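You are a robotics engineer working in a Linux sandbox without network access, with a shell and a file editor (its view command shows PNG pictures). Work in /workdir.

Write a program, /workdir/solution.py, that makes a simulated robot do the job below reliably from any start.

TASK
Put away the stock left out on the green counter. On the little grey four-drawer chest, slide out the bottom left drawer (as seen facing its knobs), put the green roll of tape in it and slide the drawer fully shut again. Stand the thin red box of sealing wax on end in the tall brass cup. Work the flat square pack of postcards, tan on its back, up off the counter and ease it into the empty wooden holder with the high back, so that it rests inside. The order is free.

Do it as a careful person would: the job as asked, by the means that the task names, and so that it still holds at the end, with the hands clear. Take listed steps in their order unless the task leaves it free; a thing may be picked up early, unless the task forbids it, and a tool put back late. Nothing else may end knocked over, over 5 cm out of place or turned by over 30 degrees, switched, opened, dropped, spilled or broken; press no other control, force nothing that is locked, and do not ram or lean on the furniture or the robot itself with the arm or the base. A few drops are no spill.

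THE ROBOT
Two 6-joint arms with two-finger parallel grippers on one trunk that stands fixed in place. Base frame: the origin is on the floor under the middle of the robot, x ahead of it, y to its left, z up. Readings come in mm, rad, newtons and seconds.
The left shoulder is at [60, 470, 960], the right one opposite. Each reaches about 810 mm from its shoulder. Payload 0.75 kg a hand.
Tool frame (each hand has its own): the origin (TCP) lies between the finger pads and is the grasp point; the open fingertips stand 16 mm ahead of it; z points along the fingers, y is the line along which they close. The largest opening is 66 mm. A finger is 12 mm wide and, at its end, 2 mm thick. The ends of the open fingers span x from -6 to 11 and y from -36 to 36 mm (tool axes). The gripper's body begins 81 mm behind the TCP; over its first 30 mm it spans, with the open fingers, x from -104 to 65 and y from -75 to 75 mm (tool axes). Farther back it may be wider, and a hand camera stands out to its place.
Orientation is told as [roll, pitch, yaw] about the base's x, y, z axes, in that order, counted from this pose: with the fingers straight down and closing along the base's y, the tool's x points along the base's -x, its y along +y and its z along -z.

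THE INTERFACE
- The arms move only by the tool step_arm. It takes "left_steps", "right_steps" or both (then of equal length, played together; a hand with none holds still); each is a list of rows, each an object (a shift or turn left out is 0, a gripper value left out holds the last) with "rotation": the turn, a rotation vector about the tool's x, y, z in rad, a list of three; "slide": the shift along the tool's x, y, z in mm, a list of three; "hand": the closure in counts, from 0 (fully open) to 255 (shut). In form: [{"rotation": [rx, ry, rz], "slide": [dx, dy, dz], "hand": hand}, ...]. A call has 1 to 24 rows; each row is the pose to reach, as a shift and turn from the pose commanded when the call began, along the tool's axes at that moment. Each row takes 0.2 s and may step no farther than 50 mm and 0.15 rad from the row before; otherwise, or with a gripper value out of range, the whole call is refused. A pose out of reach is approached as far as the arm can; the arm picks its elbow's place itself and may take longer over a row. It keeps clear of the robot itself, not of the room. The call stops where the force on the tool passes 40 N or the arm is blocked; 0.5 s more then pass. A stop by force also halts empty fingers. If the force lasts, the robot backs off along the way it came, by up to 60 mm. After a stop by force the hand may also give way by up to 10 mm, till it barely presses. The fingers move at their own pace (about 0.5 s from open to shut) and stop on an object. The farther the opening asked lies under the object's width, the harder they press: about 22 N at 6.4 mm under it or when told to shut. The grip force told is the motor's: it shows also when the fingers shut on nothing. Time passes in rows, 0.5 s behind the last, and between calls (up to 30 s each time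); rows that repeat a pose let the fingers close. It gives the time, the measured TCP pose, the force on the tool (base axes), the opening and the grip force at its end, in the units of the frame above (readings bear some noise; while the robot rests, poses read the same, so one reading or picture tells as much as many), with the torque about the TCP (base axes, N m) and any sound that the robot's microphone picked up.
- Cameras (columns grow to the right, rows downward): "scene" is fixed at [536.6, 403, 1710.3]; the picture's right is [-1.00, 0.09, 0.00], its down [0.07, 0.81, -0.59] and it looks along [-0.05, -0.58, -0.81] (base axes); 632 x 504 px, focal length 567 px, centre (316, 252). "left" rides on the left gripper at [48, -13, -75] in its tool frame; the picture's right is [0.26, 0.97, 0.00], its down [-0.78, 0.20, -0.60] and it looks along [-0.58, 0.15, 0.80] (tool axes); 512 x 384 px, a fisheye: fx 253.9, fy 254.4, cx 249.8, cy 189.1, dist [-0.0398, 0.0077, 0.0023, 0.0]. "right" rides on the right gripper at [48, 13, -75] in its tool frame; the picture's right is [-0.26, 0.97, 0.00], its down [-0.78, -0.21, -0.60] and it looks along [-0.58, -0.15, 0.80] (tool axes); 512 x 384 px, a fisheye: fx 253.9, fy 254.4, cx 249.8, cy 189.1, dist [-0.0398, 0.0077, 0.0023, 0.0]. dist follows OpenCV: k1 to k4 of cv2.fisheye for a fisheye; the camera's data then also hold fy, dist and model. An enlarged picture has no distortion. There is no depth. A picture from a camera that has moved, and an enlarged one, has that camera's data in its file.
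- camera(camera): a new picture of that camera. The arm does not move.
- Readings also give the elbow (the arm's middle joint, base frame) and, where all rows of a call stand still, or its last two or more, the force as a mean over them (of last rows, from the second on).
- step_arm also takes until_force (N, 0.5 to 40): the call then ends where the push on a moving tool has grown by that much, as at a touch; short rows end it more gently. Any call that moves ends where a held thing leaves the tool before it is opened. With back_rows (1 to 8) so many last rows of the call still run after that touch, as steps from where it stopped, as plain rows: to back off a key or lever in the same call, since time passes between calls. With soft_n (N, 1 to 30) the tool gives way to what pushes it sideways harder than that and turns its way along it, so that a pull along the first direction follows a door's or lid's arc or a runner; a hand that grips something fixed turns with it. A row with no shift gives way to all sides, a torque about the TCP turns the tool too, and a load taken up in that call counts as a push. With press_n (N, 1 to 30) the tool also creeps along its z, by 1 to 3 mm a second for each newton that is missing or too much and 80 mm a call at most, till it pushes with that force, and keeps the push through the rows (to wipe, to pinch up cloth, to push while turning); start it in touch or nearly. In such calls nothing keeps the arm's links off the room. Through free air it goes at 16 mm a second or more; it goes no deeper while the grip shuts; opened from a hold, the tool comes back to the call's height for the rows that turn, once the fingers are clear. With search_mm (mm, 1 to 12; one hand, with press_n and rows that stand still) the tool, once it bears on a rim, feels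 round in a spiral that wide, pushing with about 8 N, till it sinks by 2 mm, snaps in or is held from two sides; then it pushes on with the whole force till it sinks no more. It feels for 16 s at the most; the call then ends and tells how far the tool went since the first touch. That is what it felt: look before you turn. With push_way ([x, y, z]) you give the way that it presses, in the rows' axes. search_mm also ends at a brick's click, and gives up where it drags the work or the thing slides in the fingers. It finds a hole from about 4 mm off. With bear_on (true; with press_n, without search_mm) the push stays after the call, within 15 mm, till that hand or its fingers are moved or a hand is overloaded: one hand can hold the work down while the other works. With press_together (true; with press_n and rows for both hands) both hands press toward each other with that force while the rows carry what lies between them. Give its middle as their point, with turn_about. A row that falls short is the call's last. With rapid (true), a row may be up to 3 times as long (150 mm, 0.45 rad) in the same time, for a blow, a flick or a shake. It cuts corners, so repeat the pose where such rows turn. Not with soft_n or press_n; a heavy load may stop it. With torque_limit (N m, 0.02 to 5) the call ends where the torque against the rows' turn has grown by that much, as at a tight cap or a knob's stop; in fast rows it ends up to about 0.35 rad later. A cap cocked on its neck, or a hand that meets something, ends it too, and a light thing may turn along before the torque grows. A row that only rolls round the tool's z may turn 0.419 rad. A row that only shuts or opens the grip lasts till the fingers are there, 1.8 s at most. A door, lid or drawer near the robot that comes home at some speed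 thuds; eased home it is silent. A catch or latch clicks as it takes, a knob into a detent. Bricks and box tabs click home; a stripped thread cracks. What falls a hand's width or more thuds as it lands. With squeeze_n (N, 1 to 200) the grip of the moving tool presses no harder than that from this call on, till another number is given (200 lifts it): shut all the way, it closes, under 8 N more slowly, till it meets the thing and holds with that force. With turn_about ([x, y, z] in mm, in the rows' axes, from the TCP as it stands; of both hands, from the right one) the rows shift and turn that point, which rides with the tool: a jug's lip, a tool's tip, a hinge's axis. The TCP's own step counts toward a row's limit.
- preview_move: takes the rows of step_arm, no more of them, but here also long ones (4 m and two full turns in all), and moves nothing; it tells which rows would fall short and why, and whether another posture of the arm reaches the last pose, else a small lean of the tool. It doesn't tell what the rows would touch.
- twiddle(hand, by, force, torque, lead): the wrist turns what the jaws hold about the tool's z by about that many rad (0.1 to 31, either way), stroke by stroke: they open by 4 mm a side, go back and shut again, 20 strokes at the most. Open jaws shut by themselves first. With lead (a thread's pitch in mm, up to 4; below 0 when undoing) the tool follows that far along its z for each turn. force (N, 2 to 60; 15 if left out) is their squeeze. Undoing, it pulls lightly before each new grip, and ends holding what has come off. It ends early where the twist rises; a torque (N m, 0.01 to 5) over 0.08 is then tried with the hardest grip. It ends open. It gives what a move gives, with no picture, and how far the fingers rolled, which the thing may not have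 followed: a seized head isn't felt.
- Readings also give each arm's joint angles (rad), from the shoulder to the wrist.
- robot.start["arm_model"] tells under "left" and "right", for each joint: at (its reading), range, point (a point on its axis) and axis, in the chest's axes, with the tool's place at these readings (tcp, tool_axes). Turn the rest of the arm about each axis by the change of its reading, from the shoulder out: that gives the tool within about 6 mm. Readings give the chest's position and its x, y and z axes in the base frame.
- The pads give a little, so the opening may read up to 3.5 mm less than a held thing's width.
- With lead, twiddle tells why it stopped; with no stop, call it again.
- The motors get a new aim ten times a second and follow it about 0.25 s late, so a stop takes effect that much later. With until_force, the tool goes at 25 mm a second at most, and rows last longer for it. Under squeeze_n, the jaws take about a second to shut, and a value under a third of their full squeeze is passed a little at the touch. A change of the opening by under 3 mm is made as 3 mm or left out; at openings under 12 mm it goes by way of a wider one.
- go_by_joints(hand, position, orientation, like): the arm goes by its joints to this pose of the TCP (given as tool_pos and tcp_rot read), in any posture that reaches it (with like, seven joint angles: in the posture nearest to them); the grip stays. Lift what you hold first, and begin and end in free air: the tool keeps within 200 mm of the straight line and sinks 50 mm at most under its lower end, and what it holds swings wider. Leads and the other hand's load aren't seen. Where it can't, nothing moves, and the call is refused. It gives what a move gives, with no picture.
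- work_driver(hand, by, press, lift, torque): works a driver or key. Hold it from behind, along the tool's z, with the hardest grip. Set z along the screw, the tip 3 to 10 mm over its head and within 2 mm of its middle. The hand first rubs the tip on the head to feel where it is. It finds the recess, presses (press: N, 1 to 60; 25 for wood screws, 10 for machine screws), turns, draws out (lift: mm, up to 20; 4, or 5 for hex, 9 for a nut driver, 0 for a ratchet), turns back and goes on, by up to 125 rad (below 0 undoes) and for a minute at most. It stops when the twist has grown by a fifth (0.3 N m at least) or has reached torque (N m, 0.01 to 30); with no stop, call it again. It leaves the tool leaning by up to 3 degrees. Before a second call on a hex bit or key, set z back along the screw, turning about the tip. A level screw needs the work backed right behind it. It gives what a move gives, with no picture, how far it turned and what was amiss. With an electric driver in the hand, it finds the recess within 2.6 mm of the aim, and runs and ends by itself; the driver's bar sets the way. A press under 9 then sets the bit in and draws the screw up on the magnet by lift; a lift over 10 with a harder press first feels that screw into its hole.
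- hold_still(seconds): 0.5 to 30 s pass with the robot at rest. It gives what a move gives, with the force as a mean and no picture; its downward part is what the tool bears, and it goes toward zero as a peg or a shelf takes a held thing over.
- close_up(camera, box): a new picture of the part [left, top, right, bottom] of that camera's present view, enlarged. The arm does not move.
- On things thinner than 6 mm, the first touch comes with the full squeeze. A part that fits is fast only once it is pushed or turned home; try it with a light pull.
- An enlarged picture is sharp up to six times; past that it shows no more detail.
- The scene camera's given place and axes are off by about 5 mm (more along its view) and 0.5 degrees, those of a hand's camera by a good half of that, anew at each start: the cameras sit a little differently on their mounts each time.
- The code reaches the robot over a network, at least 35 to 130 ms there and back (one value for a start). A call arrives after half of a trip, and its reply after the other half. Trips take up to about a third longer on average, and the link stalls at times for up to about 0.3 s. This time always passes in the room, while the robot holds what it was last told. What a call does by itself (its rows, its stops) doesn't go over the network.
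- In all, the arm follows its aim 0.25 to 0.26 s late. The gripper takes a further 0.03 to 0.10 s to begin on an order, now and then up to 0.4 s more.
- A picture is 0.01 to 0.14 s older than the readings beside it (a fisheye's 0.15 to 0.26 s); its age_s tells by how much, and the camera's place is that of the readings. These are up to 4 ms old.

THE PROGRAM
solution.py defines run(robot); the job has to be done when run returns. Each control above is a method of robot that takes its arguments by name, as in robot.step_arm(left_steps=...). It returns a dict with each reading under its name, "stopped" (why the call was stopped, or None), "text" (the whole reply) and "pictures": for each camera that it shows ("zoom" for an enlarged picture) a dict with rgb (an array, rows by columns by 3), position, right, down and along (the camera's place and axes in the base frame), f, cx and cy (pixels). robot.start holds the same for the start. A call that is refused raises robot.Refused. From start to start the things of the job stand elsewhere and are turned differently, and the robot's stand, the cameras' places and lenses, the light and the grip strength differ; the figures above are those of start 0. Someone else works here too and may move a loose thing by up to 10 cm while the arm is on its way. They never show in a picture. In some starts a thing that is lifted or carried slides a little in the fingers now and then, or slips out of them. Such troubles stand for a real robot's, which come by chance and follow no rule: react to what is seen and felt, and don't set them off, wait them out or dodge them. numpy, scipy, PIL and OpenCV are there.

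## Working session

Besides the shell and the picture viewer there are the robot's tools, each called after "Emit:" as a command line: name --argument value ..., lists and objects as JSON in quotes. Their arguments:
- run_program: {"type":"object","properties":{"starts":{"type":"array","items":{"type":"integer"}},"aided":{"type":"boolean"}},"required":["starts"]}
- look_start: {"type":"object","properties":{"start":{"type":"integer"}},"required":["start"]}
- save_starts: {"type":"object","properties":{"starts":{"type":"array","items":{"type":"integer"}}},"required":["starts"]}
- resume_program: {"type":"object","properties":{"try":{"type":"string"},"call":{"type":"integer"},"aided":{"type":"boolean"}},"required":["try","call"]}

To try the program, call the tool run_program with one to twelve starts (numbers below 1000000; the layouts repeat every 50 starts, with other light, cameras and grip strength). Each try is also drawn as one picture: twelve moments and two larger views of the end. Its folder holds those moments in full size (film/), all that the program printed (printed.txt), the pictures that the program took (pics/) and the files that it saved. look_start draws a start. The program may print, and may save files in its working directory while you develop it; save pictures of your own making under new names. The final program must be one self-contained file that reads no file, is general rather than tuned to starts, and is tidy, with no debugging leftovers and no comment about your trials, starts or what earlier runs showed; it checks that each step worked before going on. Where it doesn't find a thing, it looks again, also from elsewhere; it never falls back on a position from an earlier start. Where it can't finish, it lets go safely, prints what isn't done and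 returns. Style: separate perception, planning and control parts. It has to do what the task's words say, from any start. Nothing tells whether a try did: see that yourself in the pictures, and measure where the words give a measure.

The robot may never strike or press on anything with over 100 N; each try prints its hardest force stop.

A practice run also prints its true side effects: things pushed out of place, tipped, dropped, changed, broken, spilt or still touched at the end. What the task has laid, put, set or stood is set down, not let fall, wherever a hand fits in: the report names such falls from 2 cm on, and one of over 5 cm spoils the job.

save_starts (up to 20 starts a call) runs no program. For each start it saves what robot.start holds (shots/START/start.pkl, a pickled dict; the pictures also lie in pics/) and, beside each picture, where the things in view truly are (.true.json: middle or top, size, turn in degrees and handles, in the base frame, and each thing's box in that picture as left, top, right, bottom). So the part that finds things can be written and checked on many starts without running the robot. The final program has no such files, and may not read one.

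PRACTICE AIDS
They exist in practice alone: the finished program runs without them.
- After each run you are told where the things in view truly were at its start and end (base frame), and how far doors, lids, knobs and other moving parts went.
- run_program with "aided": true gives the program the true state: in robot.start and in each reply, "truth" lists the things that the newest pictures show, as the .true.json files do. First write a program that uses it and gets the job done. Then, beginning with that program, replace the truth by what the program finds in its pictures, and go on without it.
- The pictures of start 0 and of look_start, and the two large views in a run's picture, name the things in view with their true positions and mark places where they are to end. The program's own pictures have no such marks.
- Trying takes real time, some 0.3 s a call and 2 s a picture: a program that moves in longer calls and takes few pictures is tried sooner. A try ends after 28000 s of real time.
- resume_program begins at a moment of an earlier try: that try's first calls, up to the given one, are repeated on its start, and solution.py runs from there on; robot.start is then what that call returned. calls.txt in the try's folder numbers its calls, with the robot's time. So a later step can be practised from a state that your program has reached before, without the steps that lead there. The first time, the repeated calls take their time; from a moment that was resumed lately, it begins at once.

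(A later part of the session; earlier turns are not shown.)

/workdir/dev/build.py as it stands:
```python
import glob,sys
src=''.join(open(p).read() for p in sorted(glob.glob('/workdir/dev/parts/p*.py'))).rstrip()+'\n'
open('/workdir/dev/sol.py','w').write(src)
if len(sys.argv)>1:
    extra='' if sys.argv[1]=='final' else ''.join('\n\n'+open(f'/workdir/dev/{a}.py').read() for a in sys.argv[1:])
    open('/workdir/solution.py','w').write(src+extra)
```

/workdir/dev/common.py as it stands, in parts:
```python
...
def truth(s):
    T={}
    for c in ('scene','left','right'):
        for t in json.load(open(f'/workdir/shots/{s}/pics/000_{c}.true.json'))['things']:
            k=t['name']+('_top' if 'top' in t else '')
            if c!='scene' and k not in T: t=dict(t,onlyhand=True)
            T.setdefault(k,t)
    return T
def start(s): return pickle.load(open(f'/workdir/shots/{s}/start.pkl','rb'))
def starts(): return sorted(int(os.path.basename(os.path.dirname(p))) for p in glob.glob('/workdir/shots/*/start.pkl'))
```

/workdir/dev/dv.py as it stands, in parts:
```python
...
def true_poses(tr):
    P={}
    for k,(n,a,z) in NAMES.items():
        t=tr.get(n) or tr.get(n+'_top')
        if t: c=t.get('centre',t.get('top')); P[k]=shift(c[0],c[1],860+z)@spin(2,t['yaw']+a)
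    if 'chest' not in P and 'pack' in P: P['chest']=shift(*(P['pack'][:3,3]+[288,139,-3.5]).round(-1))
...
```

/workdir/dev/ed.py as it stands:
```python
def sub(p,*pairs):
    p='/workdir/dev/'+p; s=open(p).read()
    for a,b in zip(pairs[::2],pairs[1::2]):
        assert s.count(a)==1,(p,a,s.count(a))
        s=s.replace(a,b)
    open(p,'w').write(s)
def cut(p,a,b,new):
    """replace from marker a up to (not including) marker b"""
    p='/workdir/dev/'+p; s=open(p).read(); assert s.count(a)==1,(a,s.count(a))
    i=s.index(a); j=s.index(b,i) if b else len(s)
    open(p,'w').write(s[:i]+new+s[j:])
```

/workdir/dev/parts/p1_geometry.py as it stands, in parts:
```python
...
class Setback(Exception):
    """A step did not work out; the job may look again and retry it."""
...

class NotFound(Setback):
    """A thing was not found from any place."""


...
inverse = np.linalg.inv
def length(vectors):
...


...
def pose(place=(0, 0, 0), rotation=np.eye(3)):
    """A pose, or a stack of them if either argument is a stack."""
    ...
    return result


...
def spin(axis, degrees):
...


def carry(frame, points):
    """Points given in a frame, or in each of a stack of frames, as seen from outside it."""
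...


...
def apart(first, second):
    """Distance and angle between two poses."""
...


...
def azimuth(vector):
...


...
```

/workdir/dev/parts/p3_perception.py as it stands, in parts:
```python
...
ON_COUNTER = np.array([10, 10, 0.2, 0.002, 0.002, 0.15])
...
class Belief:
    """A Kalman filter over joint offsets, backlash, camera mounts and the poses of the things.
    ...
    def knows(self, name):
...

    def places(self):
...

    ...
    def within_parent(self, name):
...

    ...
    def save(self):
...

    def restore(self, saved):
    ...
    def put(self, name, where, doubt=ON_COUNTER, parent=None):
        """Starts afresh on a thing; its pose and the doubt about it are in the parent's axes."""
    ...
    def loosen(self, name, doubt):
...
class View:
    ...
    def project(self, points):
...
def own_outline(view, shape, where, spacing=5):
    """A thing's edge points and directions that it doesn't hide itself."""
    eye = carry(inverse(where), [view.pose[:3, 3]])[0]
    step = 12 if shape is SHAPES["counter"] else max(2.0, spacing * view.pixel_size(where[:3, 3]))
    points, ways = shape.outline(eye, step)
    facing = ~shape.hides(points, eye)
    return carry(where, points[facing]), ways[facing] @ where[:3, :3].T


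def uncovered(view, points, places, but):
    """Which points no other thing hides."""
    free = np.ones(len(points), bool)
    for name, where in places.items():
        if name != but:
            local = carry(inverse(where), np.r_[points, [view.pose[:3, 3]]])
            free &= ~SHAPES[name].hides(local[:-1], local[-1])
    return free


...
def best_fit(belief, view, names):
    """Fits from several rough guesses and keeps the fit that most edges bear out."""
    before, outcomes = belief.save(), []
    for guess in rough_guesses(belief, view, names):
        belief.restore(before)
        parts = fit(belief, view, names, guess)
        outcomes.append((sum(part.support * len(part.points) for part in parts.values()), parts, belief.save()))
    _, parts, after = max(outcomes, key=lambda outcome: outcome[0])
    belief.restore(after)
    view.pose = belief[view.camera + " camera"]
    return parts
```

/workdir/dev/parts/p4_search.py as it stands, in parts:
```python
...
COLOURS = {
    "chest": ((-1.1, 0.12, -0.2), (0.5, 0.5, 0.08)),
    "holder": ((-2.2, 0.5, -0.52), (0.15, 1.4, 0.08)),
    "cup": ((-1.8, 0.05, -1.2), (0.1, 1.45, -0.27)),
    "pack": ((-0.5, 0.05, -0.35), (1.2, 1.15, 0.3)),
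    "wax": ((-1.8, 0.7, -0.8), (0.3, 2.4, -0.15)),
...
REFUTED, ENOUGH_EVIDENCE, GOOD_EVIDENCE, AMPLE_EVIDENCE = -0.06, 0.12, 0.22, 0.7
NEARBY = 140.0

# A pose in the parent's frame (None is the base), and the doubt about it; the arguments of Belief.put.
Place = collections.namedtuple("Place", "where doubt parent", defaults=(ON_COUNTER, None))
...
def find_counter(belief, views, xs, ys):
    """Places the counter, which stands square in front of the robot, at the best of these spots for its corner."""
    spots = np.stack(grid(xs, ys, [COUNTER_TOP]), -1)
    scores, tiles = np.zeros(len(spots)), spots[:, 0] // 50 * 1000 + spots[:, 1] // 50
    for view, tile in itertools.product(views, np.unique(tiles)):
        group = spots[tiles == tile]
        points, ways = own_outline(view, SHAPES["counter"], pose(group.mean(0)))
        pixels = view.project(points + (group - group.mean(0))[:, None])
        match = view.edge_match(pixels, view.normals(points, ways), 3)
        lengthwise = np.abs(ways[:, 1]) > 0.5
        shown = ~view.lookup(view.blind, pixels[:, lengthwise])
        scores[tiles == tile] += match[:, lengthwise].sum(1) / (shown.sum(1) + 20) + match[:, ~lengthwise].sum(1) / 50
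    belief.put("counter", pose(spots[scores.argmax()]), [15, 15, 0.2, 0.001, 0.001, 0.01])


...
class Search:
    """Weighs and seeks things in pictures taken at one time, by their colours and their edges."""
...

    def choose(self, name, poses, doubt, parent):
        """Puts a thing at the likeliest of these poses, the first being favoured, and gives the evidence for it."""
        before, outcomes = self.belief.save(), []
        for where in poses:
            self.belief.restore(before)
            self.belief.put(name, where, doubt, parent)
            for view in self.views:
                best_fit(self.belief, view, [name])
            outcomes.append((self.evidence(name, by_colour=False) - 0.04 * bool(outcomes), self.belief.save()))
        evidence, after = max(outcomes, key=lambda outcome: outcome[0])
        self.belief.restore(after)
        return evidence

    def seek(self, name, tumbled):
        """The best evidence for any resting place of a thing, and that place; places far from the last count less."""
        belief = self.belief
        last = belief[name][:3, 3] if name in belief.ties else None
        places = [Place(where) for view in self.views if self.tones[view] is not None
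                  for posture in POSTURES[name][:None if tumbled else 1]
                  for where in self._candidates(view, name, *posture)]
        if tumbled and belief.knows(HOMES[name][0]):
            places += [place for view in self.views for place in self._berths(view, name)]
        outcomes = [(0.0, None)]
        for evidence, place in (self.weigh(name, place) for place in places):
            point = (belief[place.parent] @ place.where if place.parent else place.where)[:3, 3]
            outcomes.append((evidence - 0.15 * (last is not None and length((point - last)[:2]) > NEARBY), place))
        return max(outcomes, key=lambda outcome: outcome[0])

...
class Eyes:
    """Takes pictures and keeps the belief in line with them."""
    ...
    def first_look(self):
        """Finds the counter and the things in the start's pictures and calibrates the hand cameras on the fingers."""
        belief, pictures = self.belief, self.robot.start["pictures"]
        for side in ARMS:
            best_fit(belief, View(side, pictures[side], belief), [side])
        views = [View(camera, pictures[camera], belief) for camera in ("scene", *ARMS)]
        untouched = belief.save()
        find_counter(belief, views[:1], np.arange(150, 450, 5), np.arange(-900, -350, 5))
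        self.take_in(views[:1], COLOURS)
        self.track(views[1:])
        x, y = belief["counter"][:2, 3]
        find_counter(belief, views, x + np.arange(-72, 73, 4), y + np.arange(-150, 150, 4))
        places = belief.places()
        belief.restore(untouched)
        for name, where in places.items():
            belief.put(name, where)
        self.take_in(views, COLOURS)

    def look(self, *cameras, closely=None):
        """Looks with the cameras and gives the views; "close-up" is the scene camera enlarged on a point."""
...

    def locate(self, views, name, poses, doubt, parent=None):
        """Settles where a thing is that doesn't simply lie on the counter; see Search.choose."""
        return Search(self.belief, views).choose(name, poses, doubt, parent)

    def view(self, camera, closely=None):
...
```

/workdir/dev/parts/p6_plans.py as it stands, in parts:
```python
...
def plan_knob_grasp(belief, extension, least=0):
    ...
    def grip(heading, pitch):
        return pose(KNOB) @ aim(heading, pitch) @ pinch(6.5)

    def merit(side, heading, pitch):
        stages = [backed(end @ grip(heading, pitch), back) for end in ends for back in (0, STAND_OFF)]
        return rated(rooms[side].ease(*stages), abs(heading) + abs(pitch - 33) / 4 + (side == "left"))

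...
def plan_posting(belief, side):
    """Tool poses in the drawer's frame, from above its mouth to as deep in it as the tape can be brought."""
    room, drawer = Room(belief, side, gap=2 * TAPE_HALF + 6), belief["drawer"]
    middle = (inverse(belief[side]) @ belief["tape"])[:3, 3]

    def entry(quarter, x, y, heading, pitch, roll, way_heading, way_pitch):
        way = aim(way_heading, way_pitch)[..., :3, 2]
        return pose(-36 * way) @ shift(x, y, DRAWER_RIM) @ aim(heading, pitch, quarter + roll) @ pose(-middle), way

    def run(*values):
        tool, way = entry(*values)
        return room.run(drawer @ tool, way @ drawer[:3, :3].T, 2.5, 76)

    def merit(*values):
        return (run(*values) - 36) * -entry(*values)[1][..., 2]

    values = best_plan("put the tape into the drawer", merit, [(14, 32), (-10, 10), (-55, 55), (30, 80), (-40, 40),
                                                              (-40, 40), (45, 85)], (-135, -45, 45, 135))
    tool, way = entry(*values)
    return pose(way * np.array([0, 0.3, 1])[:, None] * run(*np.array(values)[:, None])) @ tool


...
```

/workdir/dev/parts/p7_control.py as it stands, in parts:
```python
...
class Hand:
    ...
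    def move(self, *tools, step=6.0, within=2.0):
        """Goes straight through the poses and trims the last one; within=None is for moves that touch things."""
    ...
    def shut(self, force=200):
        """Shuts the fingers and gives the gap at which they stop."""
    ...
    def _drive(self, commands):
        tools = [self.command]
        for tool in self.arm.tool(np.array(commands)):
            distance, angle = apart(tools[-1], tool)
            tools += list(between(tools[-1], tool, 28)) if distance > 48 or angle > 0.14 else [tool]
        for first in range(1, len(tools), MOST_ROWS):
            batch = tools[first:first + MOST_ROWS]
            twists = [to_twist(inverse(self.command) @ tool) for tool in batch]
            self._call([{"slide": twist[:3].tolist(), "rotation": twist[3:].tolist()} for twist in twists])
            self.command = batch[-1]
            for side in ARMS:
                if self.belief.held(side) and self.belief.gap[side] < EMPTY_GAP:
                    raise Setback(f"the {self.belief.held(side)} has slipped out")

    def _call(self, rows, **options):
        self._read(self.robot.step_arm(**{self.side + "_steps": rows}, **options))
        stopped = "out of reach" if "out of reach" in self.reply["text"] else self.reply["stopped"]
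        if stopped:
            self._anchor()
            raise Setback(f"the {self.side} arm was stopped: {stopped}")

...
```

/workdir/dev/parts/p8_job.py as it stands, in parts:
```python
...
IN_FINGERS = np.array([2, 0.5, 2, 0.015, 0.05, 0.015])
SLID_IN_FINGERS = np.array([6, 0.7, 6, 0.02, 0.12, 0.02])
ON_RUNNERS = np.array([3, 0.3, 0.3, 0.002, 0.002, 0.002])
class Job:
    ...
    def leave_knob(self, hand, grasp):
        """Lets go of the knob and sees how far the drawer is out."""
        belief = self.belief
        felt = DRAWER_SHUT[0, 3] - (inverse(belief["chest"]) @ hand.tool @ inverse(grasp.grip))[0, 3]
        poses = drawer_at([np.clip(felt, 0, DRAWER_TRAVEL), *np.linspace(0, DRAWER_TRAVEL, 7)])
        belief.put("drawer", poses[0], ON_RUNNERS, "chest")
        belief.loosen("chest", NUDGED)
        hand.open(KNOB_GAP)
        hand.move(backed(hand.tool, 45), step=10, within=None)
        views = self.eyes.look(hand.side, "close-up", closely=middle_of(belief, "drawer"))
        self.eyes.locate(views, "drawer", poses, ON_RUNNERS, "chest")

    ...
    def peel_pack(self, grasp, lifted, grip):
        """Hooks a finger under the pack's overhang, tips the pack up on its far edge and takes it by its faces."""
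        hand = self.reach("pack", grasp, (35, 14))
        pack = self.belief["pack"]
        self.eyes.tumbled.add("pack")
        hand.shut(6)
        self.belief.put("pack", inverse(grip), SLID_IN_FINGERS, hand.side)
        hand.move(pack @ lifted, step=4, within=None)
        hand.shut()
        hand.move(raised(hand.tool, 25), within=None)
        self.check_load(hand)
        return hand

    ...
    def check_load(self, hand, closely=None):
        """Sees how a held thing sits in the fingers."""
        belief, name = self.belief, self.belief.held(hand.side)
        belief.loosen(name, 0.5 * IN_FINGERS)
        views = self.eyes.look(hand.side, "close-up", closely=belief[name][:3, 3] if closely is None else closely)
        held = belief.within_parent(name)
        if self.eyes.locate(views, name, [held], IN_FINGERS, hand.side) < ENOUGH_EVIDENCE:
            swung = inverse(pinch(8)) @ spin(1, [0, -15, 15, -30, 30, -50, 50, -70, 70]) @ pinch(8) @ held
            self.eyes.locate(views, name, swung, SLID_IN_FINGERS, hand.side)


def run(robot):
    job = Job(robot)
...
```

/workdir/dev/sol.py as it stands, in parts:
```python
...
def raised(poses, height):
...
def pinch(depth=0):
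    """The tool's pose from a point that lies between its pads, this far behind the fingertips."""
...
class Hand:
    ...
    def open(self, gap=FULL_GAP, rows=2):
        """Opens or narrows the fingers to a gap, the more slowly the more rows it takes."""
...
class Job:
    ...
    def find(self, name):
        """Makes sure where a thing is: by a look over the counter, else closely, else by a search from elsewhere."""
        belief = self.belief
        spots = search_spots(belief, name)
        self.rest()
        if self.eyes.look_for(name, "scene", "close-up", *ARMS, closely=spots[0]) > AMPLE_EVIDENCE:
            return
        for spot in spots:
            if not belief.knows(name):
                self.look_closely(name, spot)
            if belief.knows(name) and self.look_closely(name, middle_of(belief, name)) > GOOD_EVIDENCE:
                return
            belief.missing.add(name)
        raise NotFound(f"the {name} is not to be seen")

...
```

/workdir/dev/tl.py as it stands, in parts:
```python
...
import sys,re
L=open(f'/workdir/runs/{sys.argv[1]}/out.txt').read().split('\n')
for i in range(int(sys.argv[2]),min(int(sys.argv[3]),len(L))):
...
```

View /tmp/a.png

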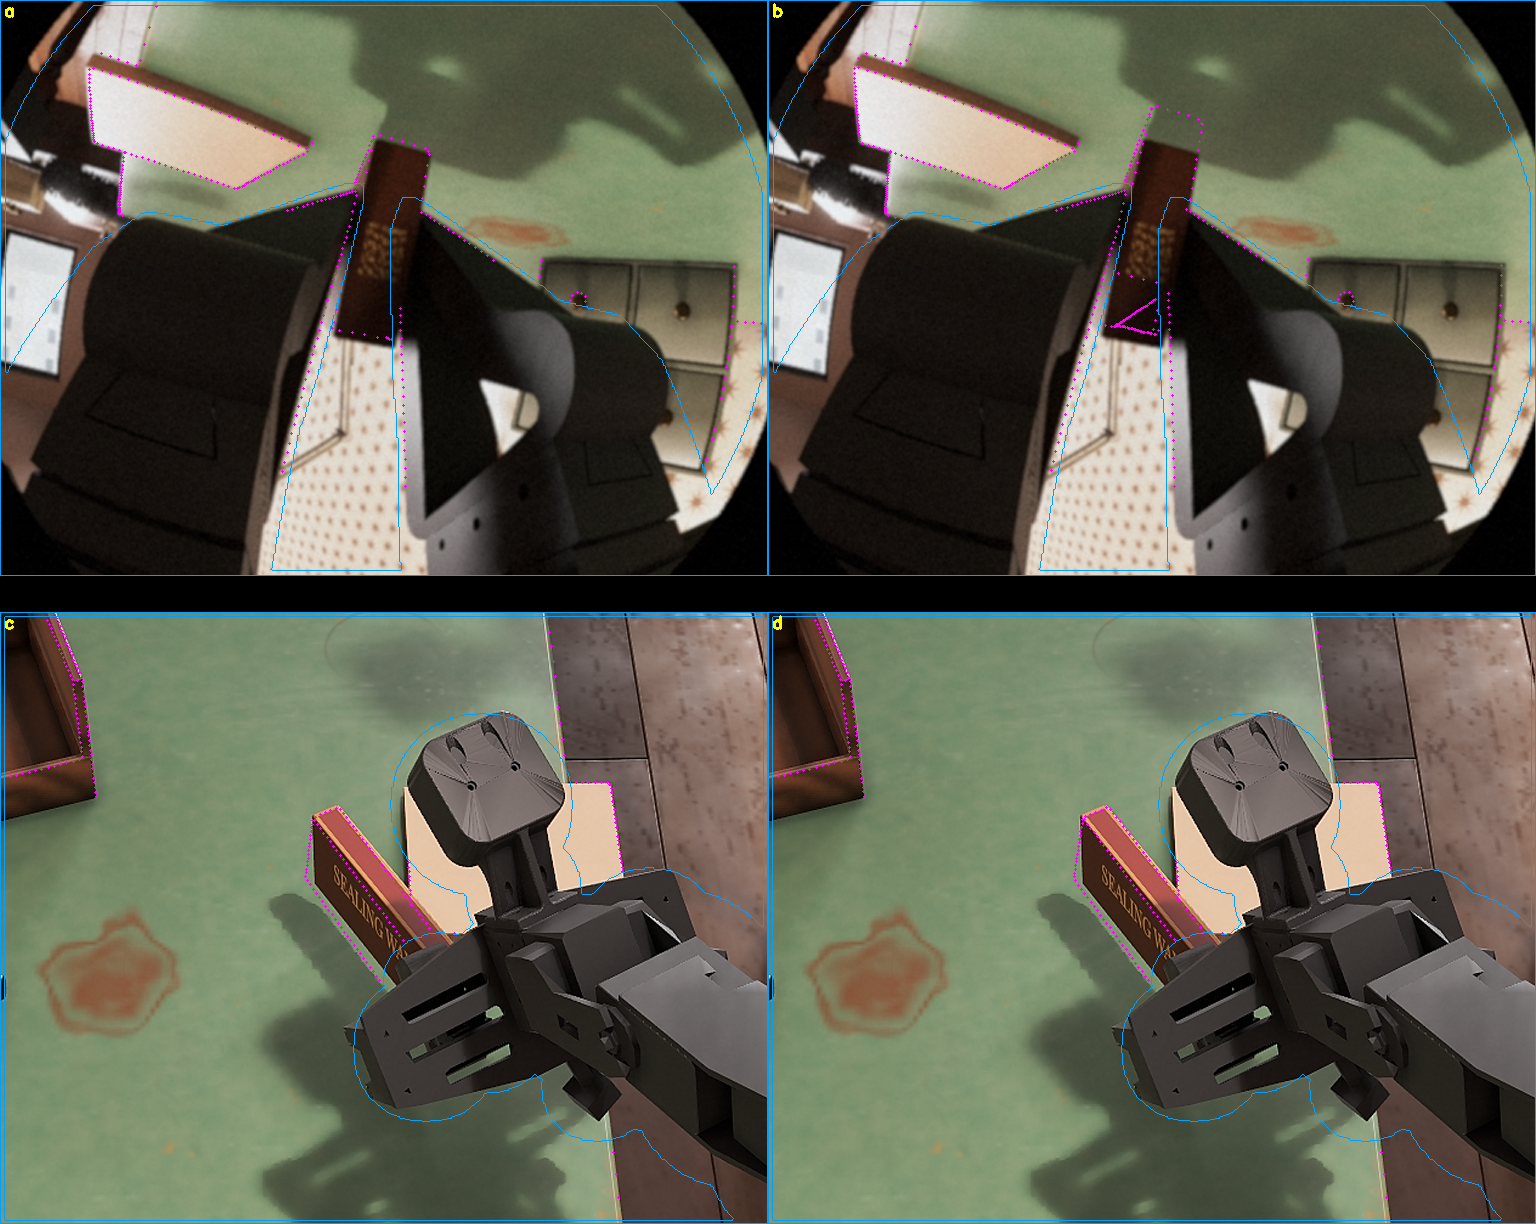

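```bash
cd /workdir/dev; cat > /tmp/e.py <<'E'
from ed import *
sub('parts/p3_perception.py',
'''    """A thing's edge points and directions that it doesn't hide itself."""''','''    """A thing's edge points and directions that it doesn't hide itself, about so many pixels apart."""''',
'''    return carry(where, points[facing]), ways[facing] @ where[:3, :3].T
''','''    points, ways = carry(where, points[facing]), ways[facing] @ where[:3, :3].T
    strides = length(view.project(points + step * ways) - view.project(points)) / (0.6 * spacing)
    kept = np.diff(np.cumsum(np.minimum(strides, 1)) // 1, prepend=0) > 0
    return points[kept], ways[kept]
''',
'local = carry(inverse(where), np.r_[points, [view.pose[:3, 3]]])','local = carry(inverse(where), np.r_[points + Z, [view.pose[:3, 3]]])',
'sum(part.support * len(part.points) for part in parts.values())','sum((part.support - 0.2) * len(part.points) for part in parts.values())')
sub('parts/p4_search.py',
'[15, 15, 0.2, 0.001, 0.001, 0.01])','[15, 15, 0, 0, 0, 0.005])',
'''        for name, where in places.items():
            belief.put(name, where)
''','''        for name, where in places.items():
            belief.put(name, where, SQUARE if name == "counter" else ON_COUNTER)
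''',
'[15, 15, 0, 0, 0, 0.005])','SQUARE)',
'NEARBY = 140.0\n','NEARBY = 140.0\nSQUARE = np.array([15, 15, 0, 0, 0, 0.005])\n',
'''    def locate(self, views, name, poses, doubt, parent=None):
        """Settles where a thing is that doesn't simply lie on the counter; see Search.choose."""
        return Search(self.belief, views).choose(name, poses, doubt, parent)
''','''    def locate(self, views, name, places):
        """Settles where a thing is that doesn't simply lie on the counter; see Search.choose."""
        return Search(self.belief, views).choose(name, places)
''')
cut('parts/p4_search.py','    def choose(self','    def seek(self','''    def choose(self, name, places):
        """Puts a thing at the likeliest of these places, the first being favoured, and gives the evidence for it."""
        before, outcomes = self.belief.save(), []
        for place in places:
            self.belief.restore(before)
            self.belief.put(name, *place)
            for view in self.views:
                best_fit(self.belief, view, [name])
            outcomes.append((self.evidence(name, by_colour=False) - 0.08 * bool(outcomes), self.belief.save()))
            if outcomes[0][0] > AMPLE_EVIDENCE / 2:
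                break
        evidence, after = max(outcomes, key=lambda outcome: outcome[0])
        self.belief.restore(after)
        return evidence

''')
sub('parts/p8_job.py',
'self.eyes.locate(views, "drawer", poses, ON_RUNNERS, "chest")','self.eyes.locate(views, "drawer", [Place(where, ON_RUNNERS, "chest") for where in poses])',
'''        belief.loosen(name, 0.5 * IN_FINGERS)
        views = self.eyes.look(hand.side, "close-up", closely=belief[name][:3, 3] if closely is None else closely)
        held = belief.within_parent(name)
        if self.eyes.locate(views, name, [held], IN_FINGERS, hand.side) < ENOUGH_EVIDENCE:
            swung = inverse(pinch(8)) @ spin(1, [0, -15, 15, -30, 30, -50, 50, -70, 70]) @ pinch(8) @ held
            self.eyes.locate(views, name, swung, SLID_IN_FINGERS, hand.side)
''','''        held = belief.within_parent(name)
        belief.loosen(name, 0.5 * IN_FINGERS)
        views = self.eyes.look(hand.side, "close-up", closely=belief[name][:3, 3] if closely is None else closely)
        swung = inverse(pinch(8)) @ spin(1, [0, -15, 15, -30, 30, -50, 50, -70, 70]) @ pinch(8) @ held
        self.eyes.locate(views, name, [Place(held, IN_FINGERS, hand.side),
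                                       *(Place(where, SLID_IN_FINGERS, hand.side) for where in swung)])
''',
'''        hand.move(pack @ lifted, step=4, within=None)
        hand.shut()
        hand.move(raised(hand.tool, 25), within=None)
''','''        with contextlib.suppress(Slipped):
            hand.move(pack @ lifted, step=4, within=None)
        hand.shut()
        hand.move(raised(pack @ lifted, 25), within=None)
''')
sub('parts/p1_geometry.py','class NotFound(','''class Slipped(Setback):
    """A held thing has come loose."""


class NotFound(''')
sub('parts/p7_control.py','raise Setback(f"the {self.belief.held(side)} has slipped out")','raise Slipped(f"the {self.belief.held(side)} has slipped out")',
'''            raise Setback(f"the {self.side} arm was stopped: {stopped}")''','''            raise (Slipped if "left the tool" in stopped else Setback)(f"the {self.side} arm was stopped: {stopped}")''')
sub('parts/p6_plans.py','pinch(6.5)','pinch(5.5)')
E
./py /tmp/e.py; python3 build.py; cat > fl.py <<'E'
"""fl.py starts... : first look against the truth"""
from dv import *
class R: pass
for s in [int(a) for a in sys.argv[1:]]:
    if s==46: continue
    r=R(); r.start=start(s); b=Belief(r.start); t=time.time(); Eyes(r,b).first_look(); P=true_poses(truth(s)); o=[]
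    for k in ['counter',*COLOURS]:
        if not b.knows(k): o.append(k+':none'+('' if k in P else '?')); continue
        if k not in P: continue
        d=length(b[k][:3,3]-P[k][:3,3]); a=(azimuth(b[k][:3,0])-azimuth(P[k][:3,0])); m={'wax':180,'pack':90,'cup':1e-3,'tape':1e-3}.get(k,360); a=(a+m/2)%m-m/2
        if d>14 or abs(a)>6: o.append(f'{k}:{d:.0f}mm/{a:.0f}')
    print(s,*o,f'{time.time()-t:.0f}s',flush=True)
E
(./py fl.py $(seq 0 29) > /tmp/fl0.txt &) ; ./py fl.py $(seq 30 59) > /tmp/fl1.txt; sleep 20; cat /tmp/fl0.txt /tmp/fl1.txt | tr '\n' ';'
```

```text
0 9s;1 11s;2 11s;3 11s;4 12s;5 13s;6 12s;7 12s;8 12s;9 11s;10 counter:15mm/0 13s;11 wax:14mm/-0 14s;12 12s;13 12s;14 11s;15 11s;16 11s;17 holder:none 11s;18 12s;19 12s;20 10s;21 12s;22 12s;23 11s;24 12s;25 11s;26 10s;27 10s;28 11s;29 11s;30 10s;31 11s;32 12s;33 10s;34 11s;35 11s;36 11s;37 10s;38 12s;39 counter:28mm/0 12s;40 11s;41 12s;42 12s;43 holder:6mm/180 12s;44 11s;45 11s;47 holder:none? 8s;48 10s;49 11s;50 11s;51 10s;52 11s;53 12s;54 12s;55 13s;56 10s;57 10s;58 counter:20mm/0 10s;59 12s;
```

```bash
cd /workdir/dev; cat > /tmp/e.py <<'E'
from ed import *
sub('parts/p6_plans.py','abs(heading) + abs(pitch - 33) / 4','abs(heading) / 2 + abs(pitch - 33) / 4')
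E
./py /tmp/e.py; python3 build.py harness main; cat > sm.py <<'E'
"""sm.py RUNPREFIX : short summary of runs"""
import sys,glob,re,itertools
for pre in sys.argv[1:]:
  for d in sorted(glob.glob(f'/workdir/runs/{pre}*'),key=lambda d:int(d.split('start')[-1])):
    o=[]
    try: L=open(d+'/out.txt').read().split('\n')
    except OSError: continue
    for i,l in enumerate(L):
        m=re.match(r'== (look_closely|make_handy|give_up|put_down|drag_pack) ?(\w*)',l)
        if m: o.append(m[1].replace('look_closely','near')+':'+m[2])
        if l.startswith('SETBACK'): o.append(f'[{i}]!'+l[8:70])
        m=re.match(r'PLAN (.*): (-?\d+) ',l)
        if m and (int(m[2])<97 and 'tape into' not in m[1] or int(m[2])<8): o.append(f'{m[1]}={m[2]}')
        if l.startswith('Traceback'): o.append('CRASH')
        if l.startswith('  !') and 'None' in l: o.append(f'[{i}]'+l[4:90])
    o=[k+(f' x{n}' if (n:=len(list(g)))>1 else '') for k,g in itertools.groupby(o)]
    print(d.split('/')[-1],' | '.join(o)[:900])
E
```

```text
(no output)
```

Emit:
run_program --starts '[43,47,11,39,45,41]' --aided true

```text
start 43: the program crashed; ended at 359 s after 212 calls; force stops 0; side effects: none; picture: runs/016_start43/film.png
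truly, at the start (base frame, mm): third small drawer middle [547.0, 18.0, 888.0], slid to 0.0 (shut 0.0, open 50.0); washi tape roll middle [331.0, 124.0, 867.0], turned -44.0 degrees; third small drawer tray top [547.0, 18.0, 868.0], turned -90.0 degrees; sealing wax box middle [284.0, 238.0, 883.0], turned -11.0 degrees; postcard pack middle [262.0, -159.0, 863.0], turned -90.0 degrees; postcard box top [406.0, -205.0, 865.0], turned -62.0 degrees; postcard box middle [406.0, -205.0, 901.0], turned -62.0 degrees; brass cup middle [464.0, 180.0, 910.0], turned 35.0 degrees; second small drawer middle [547.0, -58.0, 953.0], slid to 0.0 (shut 0.0, open 50.0); first small drawer middle [547.0, 18.0, 953.0], slid to 0.0 (shut 0.0, open 50.0); small drawer chest middle [550.0, -20.0, 927.0], turned -90.0 degrees; fourth small drawer middle [547.0, -58.0, 888.0], slid to 0.0 (shut 0.0, open 50.0); cash key middle [451.0, 397.0, 965.0], slid to -0.0 (shut 0.0, open 3.0); spray bottle trigger middle [643.0, -200.0, 1085.0], turned to -0.0 degrees (shut 0.0, open 20.0); add key middle [493.0, 397.0, 965.0], slid to -0.0 (shut 0.0, open 3.0); three key middle [451.0, 442.0, 965.0], slid to -0.0 (shut 0.0, open 3.0)
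truly, at the end (base frame, mm): third small drawer middle [547.0, 18.0, 888.0], slid to 0.0 (shut 0.0, open 50.0); washi tape roll middle [331.0, 124.0, 867.0], turned -44.0 degrees; sealing wax box middle [465.0, 178.0, 918.0], turned 48.0 degrees; postcard pack middle [437.0, -190.0, 916.0], turned 118.0 degrees; postcard box top [406.0, -205.0, 865.0], turned -62.0 degrees; cash key middle [451.0, 397.0, 965.0], slid to -0.0 (shut 0.0, open 3.0); three key middle [451.0, 442.0, 965.0], slid to -0.0 (shut 0.0, open 3.0); postcard box middle [406.0, -205.0, 901.0], turned -62.0 degrees; add key middle [493.0, 397.0, 965.0], slid to -0.0 (shut 0.0, open 3.0); two key middle [451.0, 481.0, 965.0], slid to -0.0 (shut 0.0, open 3.0); brass cup middle [464.0, 180.0, 910.0], turned 35.0 degrees; six key middle [493.0, 442.0, 965.0], slid to -0.0 (shut 0.0, open 3.0); clear key middle [535.0, 397.0, 965.0], slid to -0.0 (shut 0.0, open 3.0); five key middle [493.0, 481.0, 965.0], slid to -0.0 (shut 0.0, open 3.0); nine key middle [535.0, 442.0, 965.0], slid to -0.0 (shut 0.0, open 3.0); four key middle [493.0, 520.0, 965.0], slid to -0.0 (shut 0.0, open 3.0)
truly, parts that move: third small drawer slides from 0 (shut) to 50 (open) mm: 0 at the start, 0 to 0 on the way, 0 at the end; second small drawer slides from 0 (shut) to 50 (open) mm: 0 at the start, 0 to 0 on the way, 0 at the end; first small drawer slides from 0 (shut) to 50 (open) mm: 0 at the start, 0 to 0 on the way, 0 at the end; fourth small drawer slides from 0 (shut) to 50 (open) mm: 0 at the start, 0 to 0 on the way, 0 at the end; cash key slides from 0 (shut) to 3 (open) mm: -0 at the start, -0 to -0 on the way, -0 at the end; spray bottle trigger turns from 0 (shut) to 20 (open) degrees: -0 at the start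, -0 to -0 on the way, -0 at the end; add key slides from 0 (shut) to 3 (open) mm: -0 at the start, -0 to -0 on the way, -0 at the end; three key slides from 0 (shut) to 3 (open) mm: -0 at the start, -0 to -0 on the way, -0 at the end
Setback: the tape is not to be seen.
Setback: the tape is not to be seen.
Not done: the tape in the drawer.
Traceback (most recent call last):
  File "solution.py", line 2199, in run
    _pk.dump(_LOG, open('log.pkl', 'wb'))
    ~~~~~~~~^^^^^^^^^^^^^^^^^^^^^^^^^^^^^
_pickle.PicklingError: Can't pickle <class '<run_path>.Place'>: import of module '<run_path>' failed

start 47: the program crashed; ended at 381 s after 224 calls; force stops 0; side effects: none; picture: runs/016_start47/film.png
truly, at the start (base frame, mm): third small drawer middle [597.0, 18.0, 888.0], slid to 0.0 (shut 0.0, open 50.0); washi tape roll middle [446.0, 138.0, 867.0], turned -82.0 degrees; third small drawer tray top [597.0, 18.0, 868.0], turned -90.0 degrees; sealing wax box middle [340.0, 303.0, 883.0], turned -167.0 degrees; postcard pack middle [312.0, -159.0, 863.0], turned -90.0 degrees; brass cup middle [523.0, 291.0, 910.0], turned 8.0 degrees; first small drawer middle [597.0, 18.0, 953.0], slid to 0.0 (shut 0.0, open 50.0); cash key middle [501.0, 397.0, 965.0], slid to -0.0 (shut 0.0, open 3.0); desk lamp middle [551.0, -460.0, 1088.0], turned -90.0 degrees; second small drawer middle [597.0, -58.0, 953.0], slid to 0.0 (shut 0.0, open 50.0); small drawer chest middle [600.0, -20.0, 927.0], turned -90.0 degrees; add key middle [543.0, 397.0, 965.0], slid to -0.0 (shut 0.0, open 3.0); three key middle [501.0, 442.0, 965.0], slid to -0.0 (shut 0.0, open 3.0); duster middle [135.0, -825.0, 806.0], turned 0.0 degrees; press lever middle [539.0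, -880.0, 876.0], turned to -0.0 degrees (shut 0.0, open 38.0); fourth small drawer middle [597.0, -58.0, 888.0], slid to 0.0 (shut 0.0, open 50.0)
truly, at the end (base frame, mm): third small drawer middle [602.0, 17.0, 888.0], slid to -0.0 (shut 0.0, open 50.0); third small drawer tray top [603.0, 17.0, 868.0], turned -91.0 degrees; sealing wax box middle [522.0, 291.0, 918.0], turned -77.0 degrees; postcard pack middle [478.0, -262.0, 916.0], turned 168.0 degrees; postcard box top [485.0, -228.0, 865.0], turned 168.0 degrees; cash key middle [501.0, 397.0, 965.0], slid to -0.0 (shut 0.0, open 3.0); three key middle [501.0, 442.0, 965.0], slid to -0.0 (shut 0.0, open 3.0); postcard box middle [485.0, -228.0, 901.0], turned 168.0 degrees; brass cup middle [523.0, 291.0, 910.0], turned 8.0 degrees; add key middle [543.0, 397.0, 965.0], slid to -0.0 (shut 0.0, open 3.0); zero key middle [459.0, 520.0, 965.0], slid to -0.0 (shut 0.0, open 3.0); two key middle [501.0, 481.0, 965.0], slid to -0.0 (shut 0.0, open 3.0); six key middle [543.0, 442.0, 965.0], slid to -0.0 (shut 0.0, open 3.0); one key middle [501.0, 520.0, 965.0], slid to -0.0 (shut 0.0, open 3.0); five key middle [543.0, 481.0, 965.0], slid to -0.0 (shut 0.0, open 3.0); clear key middle [585.0, 397.0, 965.0], slid to -0.0 (shut 0.0, open 3.0)
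truly, parts that move: third small drawer slides from 0 (shut) to 50 (open) mm: 0 at the start, 0 to 50 on the way, -0 at the end; first small drawer slides from 0 (shut) to 50 (open) mm: 0 at the start, 0 to 0 on the way, 0 at the end; cash key slides from 0 (shut) to 3 (open) mm: -0 at the start, -0 to -0 on the way, -0 at the end; second small drawer slides from 0 (shut) to 50 (open) mm: 0 at the start, 0 to 0.1 on the way, 0 at the end; add key slides from 0 (shut) to 3 (open) mm: -0 at the start, -0 to -0 on the way, -0 at the end; three key slides from 0 (shut) to 3 (open) mm: -0 at the start, -0 to -0 on the way, -0 at the end; press lever turns from 0 (shut) to 38 (open) degrees: -0 at the start, -0 to -0 on the way, -0 at the end; fourth small drawer slides from 0 (shut) to 50 (open) mm: 0 at the start, 0 to 0.1 on the way, 0.1 at the end
Setback: the tape has moved.
Traceback (most recent call last):
  File "solution.py", line 2199, in run
    _pk.dump(_LOG, open('log.pkl', 'wb'))
    ~~~~~~~~^^^^^^^^^^^^^^^^^^^^^^^^^^^^^
_pickle.PicklingError: Can't pickle <class '<run_path>.Place'>: import of module '<run_path>' failed

start 11: the program crashed; ended at 574 s after 298 calls; force stops 3, the hardest at 40 N; side effects: none; picture: runs/016_start11/film.png
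truly, at the start (base frame, mm): third small drawer middle [597.0, -32.0, 888.0], slid to 0.0 (shut 0.0, open 50.0); washi tape roll middle [315.0, 31.0, 867.0], turned 39.0 degrees; third small drawer tray top [597.0, -32.0, 868.0], turned -90.0 degrees; sealing wax box middle [436.0, 224.0, 883.0], turned 50.0 degrees; postcard pack middle [312.0, -209.0, 863.0], turned -90.0 degrees; postcard box top [483.0, -275.0, 865.0], turned -87.0 degrees; postcard box middle [483.0, -275.0, 901.0], turned -87.0 degrees; second small drawer middle [597.0, -108.0, 953.0], slid to 0.0 (shut 0.0, open 50.0); first small drawer middle [597.0, -32.0, 953.0], slid to 0.0 (shut 0.0, open 50.0); small drawer chest middle [600.0, -70.0, 927.0], turned -90.0 degrees; cash key middle [501.0, 347.0, 965.0], slid to -0.0 (shut 0.0, open 3.0); spray bottle trigger middle [693.0, -250.0, 1085.0], turned to -0.0 degrees (shut 0.0, open 20.0); fourth small drawer middle [597.0, -108.0, 888.0], slid to 0.0 (shut 0.0, open 50.0); six key middle [543.0, 392.0, 965.0], slid to -0.0 (shut 0.0, open 3.0)
truly, at the end (base frame, mm): third small drawer middle [598.0, -31.0, 888.0], slid to -0.0 (shut 0.0, open 50.0); third small drawer tray top [599.0, -31.0, 868.0], turned -91.0 degrees; sealing wax box middle [700.0, 86.0, 918.0], turned -130.0 degrees; brass cup top [700.0, 86.0, 864.0], turned -67.0 degrees; postcard pack middle [518.0, -274.0, 916.0], turned -87.0 degrees; postcard box top [483.0, -275.0, 865.0], turned -87.0 degrees; cash key middle [501.0, 347.0, 965.0], slid to -0.0 (shut 0.0, open 3.0); zero key middle [459.0, 470.0, 965.0], slid to -0.0 (shut 0.0, open 3.0); postcard box middle [483.0, -275.0, 901.0], turned -87.0 degrees; add key middle [543.0, 347.0, 965.0], slid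 to -0.0 (shut 0.0, open 3.0); cash drawer middle [483.0, 469.0, 889.0], slid to 0.0 (shut 0.0, open 170.0); clear key middle [585.0, 347.0, 965.0], slid to -0.0 (shut 0.0, open 3.0); nine key middle [585.0, 392.0, 965.0], slid to -0.0 (shut 0.0, open 3.0); cash register middle [550.0, 470.0, 960.0], turned -90.0 degrees; second small drawer middle [597.0, -107.0, 953.0], slid to 0.0 (shut 0.0, open 50.0); desk lamp middle [551.0, -510.0, 1088.0], turned -90.0 degrees
truly, parts that move: third small drawer slides from 0 (shut) to 50 (open) mm: 0 at the start, 0 to 50 on the way, -0 at the end; second small drawer slides from 0 (shut) to 50 (open) mm: 0 at the start, 0 to 0 on the way, 0 at the end; first small drawer slides from 0 (shut) to 50 (open) mm: 0 at the start, 0 to 0 on the way, 0 at the end; cash key slides from 0 (shut) to 3 (open) mm: -0 at the start, -0 to -0 on the way, -0 at the end; spray bottle trigger turns from 0 (shut) to 20 (open) degrees: -0 at the start, -0 to -0 on the way, -0 at the end; fourth small drawer slides from 0 (shut) to 50 (open) mm: 0 at the start, 0 to 0 on the way, 0 at the end; six key slides from 0 (shut) to 3 (open) mm: -0 at the start, -0 to -0 on the way, -0 at the end; five key slides from 0 (shut) to 3 (open) mm: -0 at the start, -0 to -0 on the way, -0 at the end
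Setback: the left arm was stopped: stopped in row 3 (left hand): the force on the tool passed its limit at 40 N (the readings are from after the stop); the commanded pose is now the measured one.
Setback: the right arm was stopped: stopped in row 4 (right hand): the force on the tool passed its limit at 40 N (the readings are from after the stop); the commanded pose is now the measured one.
Setback: the right arm was stopped: stopped in row 4 (right hand): the force on the tool passed its limit at 40 N (the readings are from after the stop); the commanded pose is now the measured one.
Traceback (most recent call last):
  File "solution.py", line 2199, in run
    _pk.dump(_LOG, open('log.pkl', 'wb'))
    ~~~~~~~~^^^^^^^^^^^^^^^^^^^^^^^^^^^^^
_pickle.PicklingError: Can't pickle <class '<run_path>.Place'>: import of module '<run_path>' failed

start 39: the program crashed; ended at 406 s after 215 calls; force stops 0; side effects: none; picture: runs/016_start39/film.png
truly, at the start (base frame, mm): third small drawer middle [547.0, 18.0, 888.0], slid to 0.0 (shut 0.0, open 50.0); washi tape roll middle [350.0, 128.0, 867.0], turned 81.0 degrees; third small drawer tray top [547.0, 18.0, 868.0], turned -90.0 degrees; sealing wax box middle [467.0, 291.0, 883.0], turned 66.0 degrees; postcard pack middle [262.0, -159.0, 863.0], turned -90.0 degrees; postcard box top [531.0, -187.0, 865.0], turned 5.0 degrees; cash key middle [451.0, 397.0, 965.0], slid to -0.0 (shut 0.0, open 3.0); second small drawer middle [547.0, -58.0, 953.0], slid to 0.0 (shut 0.0, open 50.0); first small drawer middle [547.0, 18.0, 953.0], slid to 0.0 (shut 0.0, open 50.0); add key middle [493.0, 397.0, 965.0], slid to -0.0 (shut 0.0, open 3.0); small drawer chest middle [550.0, -20.0, 927.0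], turned -90.0 degrees; three key middle [451.0, 442.0, 965.0], slid to -0.0 (shut 0.0, open 3.0); clear key middle [535.0, 397.0, 965.0], slid to -0.0 (shut 0.0, open 3.0); fourth small drawer middle [547.0, -58.0, 888.0], slid to 0.0 (shut 0.0, open 50.0); postcard box middle [531.0, -187.0, 901.0], turned 5.0 degrees; six key middle [493.0, 442.0, 965.0], slid to -0.0 (shut 0.0, open 3.0)
truly, at the end (base frame, mm): third small drawer middle [547.0, 18.0, 888.0], slid to -0.0 (shut 0.0, open 50.0); sealing wax box middle [601.0, 129.0, 918.0], turned 10.0 degrees; postcard pack middle [526.0, -154.0, 915.0], turned -175.0 degrees; postcard box top [531.0, -187.0, 865.0], turned 5.0 degrees; cash key middle [451.0, 397.0, 965.0], slid to -0.0 (shut 0.0, open 3.0); three key middle [451.0, 442.0, 965.0], slid to -0.0 (shut 0.0, open 3.0); two dollar coin middle [372.0, 422.0, 876.0], turned -90.0 degrees; add key middle [493.0, 397.0, 965.0], slid to -0.0 (shut 0.0, open 3.0); two key middle [451.0, 481.0, 965.0], slid to -0.0 (shut 0.0, open 3.0); zero key middle [409.0, 520.0, 965.0], slid to -0.0 (shut 0.0, open 3.0); six key middle [493.0, 442.0, 965.0], slid to -0.0 (shut 0.0, open 3.0); clear key middle [535.0, 397.0, 965.0], slid to -0.0 (shut 0.0, open 3.0); one key middle [451.0, 520.0, 965.0], slid to -0.0 (shut 0.0, open 3.0); five key middle [493.0, 481.0, 965.0], slid to -0.0 (shut 0.0, open 3.0); nine key middle [535.0, 442.0, 965.0], slid to -0.0 (shut 0.0, open 3.0); desk lamp middle [501.0, -460.0, 1088.0], turned -90.0 degrees
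truly, parts that move: third small drawer slides from 0 (shut) to 50 (open) mm: 0 at the start, 0 to 50 on the way, -0 at the end; cash key slides from 0 (shut) to 3 (open) mm: -0 at the start, -0 to -0 on the way, -0 at the end; second small drawer slides from 0 (shut) to 50 (open) mm: 0 at the start, 0 to 0 on the way, 0 at the end; first small drawer slides from 0 (shut) to 50 (open) mm: 0 at the start, 0 to 0 on the way, 0 at the end; add key slides from 0 (shut) to 3 (open) mm: -0 at the start, -0 to -0 on the way, -0 at the end; three key slides from 0 (shut) to 3 (open) mm: -0 at the start, -0 to -0 on the way, -0 at the end; clear key slides from 0 (shut) to 3 (open) mm: -0 at the start, -0 to -0 on the way, -0 at the end; fourth small drawer slides from 0 (shut) to 50 (open) mm: 0 at the start, 0 to 0 on the way, 0 at the end
Traceback (most recent call last):
  File "solution.py", line 2199, in run
    _pk.dump(_LOG, open('log.pkl', 'wb'))
    ~~~~~~~~^^^^^^^^^^^^^^^^^^^^^^^^^^^^^
_pickle.PicklingError: Can't pickle <class '<run_path>.Place'>: import of module '<run_path>' failed

start 45: the program crashed; ended at 376 s after 217 calls; force stops 0; side effects: none; picture: runs/016_start45/film.png
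truly, at the start (base frame, mm): third small drawer middle [597.0, 18.0, 888.0], slid to 0.0 (shut 0.0, open 50.0); washi tape roll middle [396.0, 169.0, 867.0], turned 161.0 degrees; third small drawer tray top [597.0, 18.0, 868.0], turned -90.0 degrees; sealing wax box middle [516.0, 217.0, 883.0], turned -58.0 degrees; postcard pack middle [312.0, -159.0, 863.0], turned -90.0 degrees; postcard box top [576.0, -250.0, 865.0], turned -113.0 degrees; cash key middle [501.0, 397.0, 965.0], slid to -0.0 (shut 0.0, open 3.0); second small drawer middle [597.0, -58.0, 953.0], slid to 0.0 (shut 0.0, open 50.0); first small drawer middle [597.0, 18.0, 953.0], slid to 0.0 (shut 0.0, open 50.0); add key middle [543.0, 397.0, 965.0], slid to -0.0 (shut 0.0, open 3.0); three key middle [501.0, 442.0, 965.0], slid to -0.0 (shut 0.0, open 3.0); small drawer chest middle [600.0, -20.0, 927.0], turned -90.0 degrees; clear key middle [585.0, 397.0, 965.0], slid to -0.0 (shut 0.0, open 3.0); six key middle [543.0, 442.0, 965.0], slid to -0.0 (shut 0.0, open 3.0); fourth small drawer middle [597.0, -58.0, 888.0], slid to 0.0 (shut 0.0, open 50.0); two key middle [501.0, 481.0, 965.0], slid to -0.0 (shut 0.0, open 3.0)
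truly, at the end (base frame, mm): third small drawer middle [595.0, 18.0, 888.0], slid to -0.0 (shut 0.0, open 50.0); third small drawer tray top [595.0, 18.0, 868.0], turned -89.0 degrees; sealing wax box middle [655.0, 137.0, 918.0], turned 46.0 degrees; brass cup top [659.0, 137.0, 864.0], turned 175.0 degrees; postcard pack middle [606.0, -268.0, 916.0], turned 67.0 degrees; postcard box top [576.0, -250.0, 865.0], turned -113.0 degrees; cash key middle [501.0, 397.0, 965.0], slid to -0.0 (shut 0.0, open 3.0); three key middle [501.0, 442.0, 965.0], slid to -0.0 (shut 0.0, open 3.0); zero key middle [459.0, 520.0, 965.0], slid to -0.0 (shut 0.0, open 3.0); add key middle [543.0, 397.0, 965.0], slid to -0.0 (shut 0.0, open 3.0); two key middle [501.0, 481.0, 965.0], slid to -0.0 (shut 0.0, open 3.0); six key middle [543.0, 442.0, 965.0], slid to -0.0 (shut 0.0, open 3.0); one key middle [501.0, 520.0, 965.0], slid to -0.0 (shut 0.0, open 3.0); five key middle [543.0, 481.0, 965.0], slid to -0.0 (shut 0.0, open 3.0); clear key middle [585.0, 397.0, 965.0], slid to -0.0 (shut 0.0, open 3.0); cash drawer middle [483.0, 519.0, 889.0], slid to 0.0 (shut 0.0, open 170.0)
truly, parts that move: third small drawer slides from 0 (shut) to 50 (open) mm: 0 at the start, 0 to 50 on the way, -0 at the end; cash key slides from 0 (shut) to 3 (open) mm: -0 at the start, -0 to -0 on the way, -0 at the end; second small drawer slides from 0 (shut) to 50 (open) mm: 0 at the start, 0 to 0 on the way, 0 at the end; first small drawer slides from 0 (shut) to 50 (open) mm: 0 at the start, 0 to 0 on the way, 0 at the end; add key slides from 0 (shut) to 3 (open) mm: -0 at the start, -0 to -0 on the way, -0 at the end; three key slides from 0 (shut) to 3 (open) mm: -0 at the start, -0 to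 -0 on the way, -0 at the end; clear key slides from 0 (shut) to 3 (open) mm: -0 at the start, -0 to -0 on the way, -0 at the end; six key slides from 0 (shut) to 3 (open) mm: -0 at the start, -0 to -0 on the way, -0 at the end
Setback: the tape has moved.
Traceback (most recent call last):
  File "solution.py", line 2199, in run
    _pk.dump(_LOG, open('log.pkl', 'wb'))
    ~~~~~~~~^^^^^^^^^^^^^^^^^^^^^^^^^^^^^
_pickle.PicklingError: Can't pickle <class '<run_path>.Place'>: import of module '<run_path>' failed

start 41: the program crashed; ended at 411 s after 230 calls; force stops 0; side effects: none; picture: runs/016_start41/film.png
truly, at the start (base frame, mm): third small drawer middle [597.0, -82.0, 888.0], slid to 0.0 (shut 0.0, open 50.0); washi tape roll middle [358.0, -25.0, 867.0], turned -172.0 degrees; third small drawer tray top [597.0, -82.0, 868.0], turned -90.0 degrees; sealing wax box middle [440.0, 159.0, 883.0], turned -135.0 degrees; postcard pack middle [312.0, -259.0, 863.0], turned -90.0 degrees; postcard box top [448.0, -300.0, 865.0], turned 6.0 degrees; postcard box middle [448.0, -300.0, 901.0], turned 6.0 degrees; cash key middle [501.0, 297.0, 965.0], slid to -0.0 (shut 0.0, open 3.0); second small drawer middle [596.0, -158.0, 953.0], slid to 0.0 (shut 0.0, open 50.0); add key middle [543.0, 297.0, 965.0], slid to -0.0 (shut 0.0, open 3.0); first small drawer middle [597.0, -82.0, 953.0], slid to 0.0 (shut 0.0, open 50.0); small drawer chest middle [600.0, -120.0, 927.0], turned -90.0 degrees; clear key middle [585.0, 297.0, 965.0], slid to -0.0 (shut 0.0, open 3.0); fourth small drawer middle [596.0, -158.0, 888.0], slid to 0.0 (shut 0.0, open 50.0); brass cup middle [627.0, 24.0, 910.0], turned -178.0 degrees; zero key middle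 [459.0, 420.0, 965.0], slid to -0.0 (shut 0.0, open 3.0)
truly, at the end (base frame, mm): third small drawer middle [596.0, -82.0, 888.0], slid to 0.0 (shut 0.0, open 50.0); third small drawer tray top [597.0, -82.0, 868.0], turned -90.0 degrees; sealing wax box middle [626.0, 21.0, 918.0], turned 58.0 degrees; brass cup top [627.0, 24.0, 864.0], turned -178.0 degrees; postcard pack middle [444.0, -267.0, 915.0], turned 6.0 degrees; postcard box top [448.0, -300.0, 865.0], turned 6.0 degrees; zero key middle [459.0, 420.0, 965.0], slid to -0.0 (shut 0.0, open 3.0); cash key middle [501.0, 297.0, 965.0], slid to -0.0 (shut 0.0, open 3.0); three key middle [501.0, 342.0, 965.0], slid to -0.0 (shut 0.0, open 3.0); postcard box middle [448.0, -300.0, 901.0], turned 6.0 degrees; add key middle [543.0, 297.0, 965.0], slid to -0.0 (shut 0.0, open 3.0); six key middle [543.0, 342.0, 965.0], slid to -0.0 (shut 0.0, open 3.0); cash drawer middle [483.0, 419.0, 889.0], slid to 0.0 (shut 0.0, open 170.0); clear key middle [585.0, 297.0, 965.0], slid to -0.0 (shut 0.0, open 3.0); nine key middle [585.0, 342.0, 965.0], slid to -0.0 (shut 0.0, open 3.0); eight key middle [585.0, 381.0, 965.0], slid to -0.0 (shut 0.0, open 3.0)
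truly, parts that move: third small drawer slides from 0 (shut) to 50 (open) mm: 0 at the start, 0 to 50 on the way, 0 at the end; cash key slides from 0 (shut) to 3 (open) mm: -0 at the start, -0 to -0 on the way, -0 at the end; second small drawer slides from 0 (shut) to 50 (open) mm: 0 at the start, 0 to 0 on the way, 0 at the end; add key slides from 0 (shut) to 3 (open) mm: -0 at the start, -0 to -0 on the way, -0 at the end; first small drawer slides from 0 (shut) to 50 (open) mm: 0 at the start, 0 to 0.1 on the way, 0.1 at the end; clear key slides from 0 (shut) to 3 (open) mm: -0 at the start, -0 to -0 on the way, -0 at the end; fourth small drawer slides from 0 (shut) to 50 (open) mm: 0 at the start, 0 to 0.1 on the way, 0.1 at the end; zero key slides from 0 (shut) to 3 (open) mm: -0 at the start, -0 to -0 on the way, -0 at the end
Traceback (most recent call last):
  File "solution.py", line 2199, in run
    _pk.dump(_LOG, open('log.pkl', 'wb'))
    ~~~~~~~~^^^^^^^^^^^^^^^^^^^^^^^^^^^^^
_pickle.PicklingError: Can't pickle <class '<run_path>.Place'>: import of module '<run_path>' failed
```

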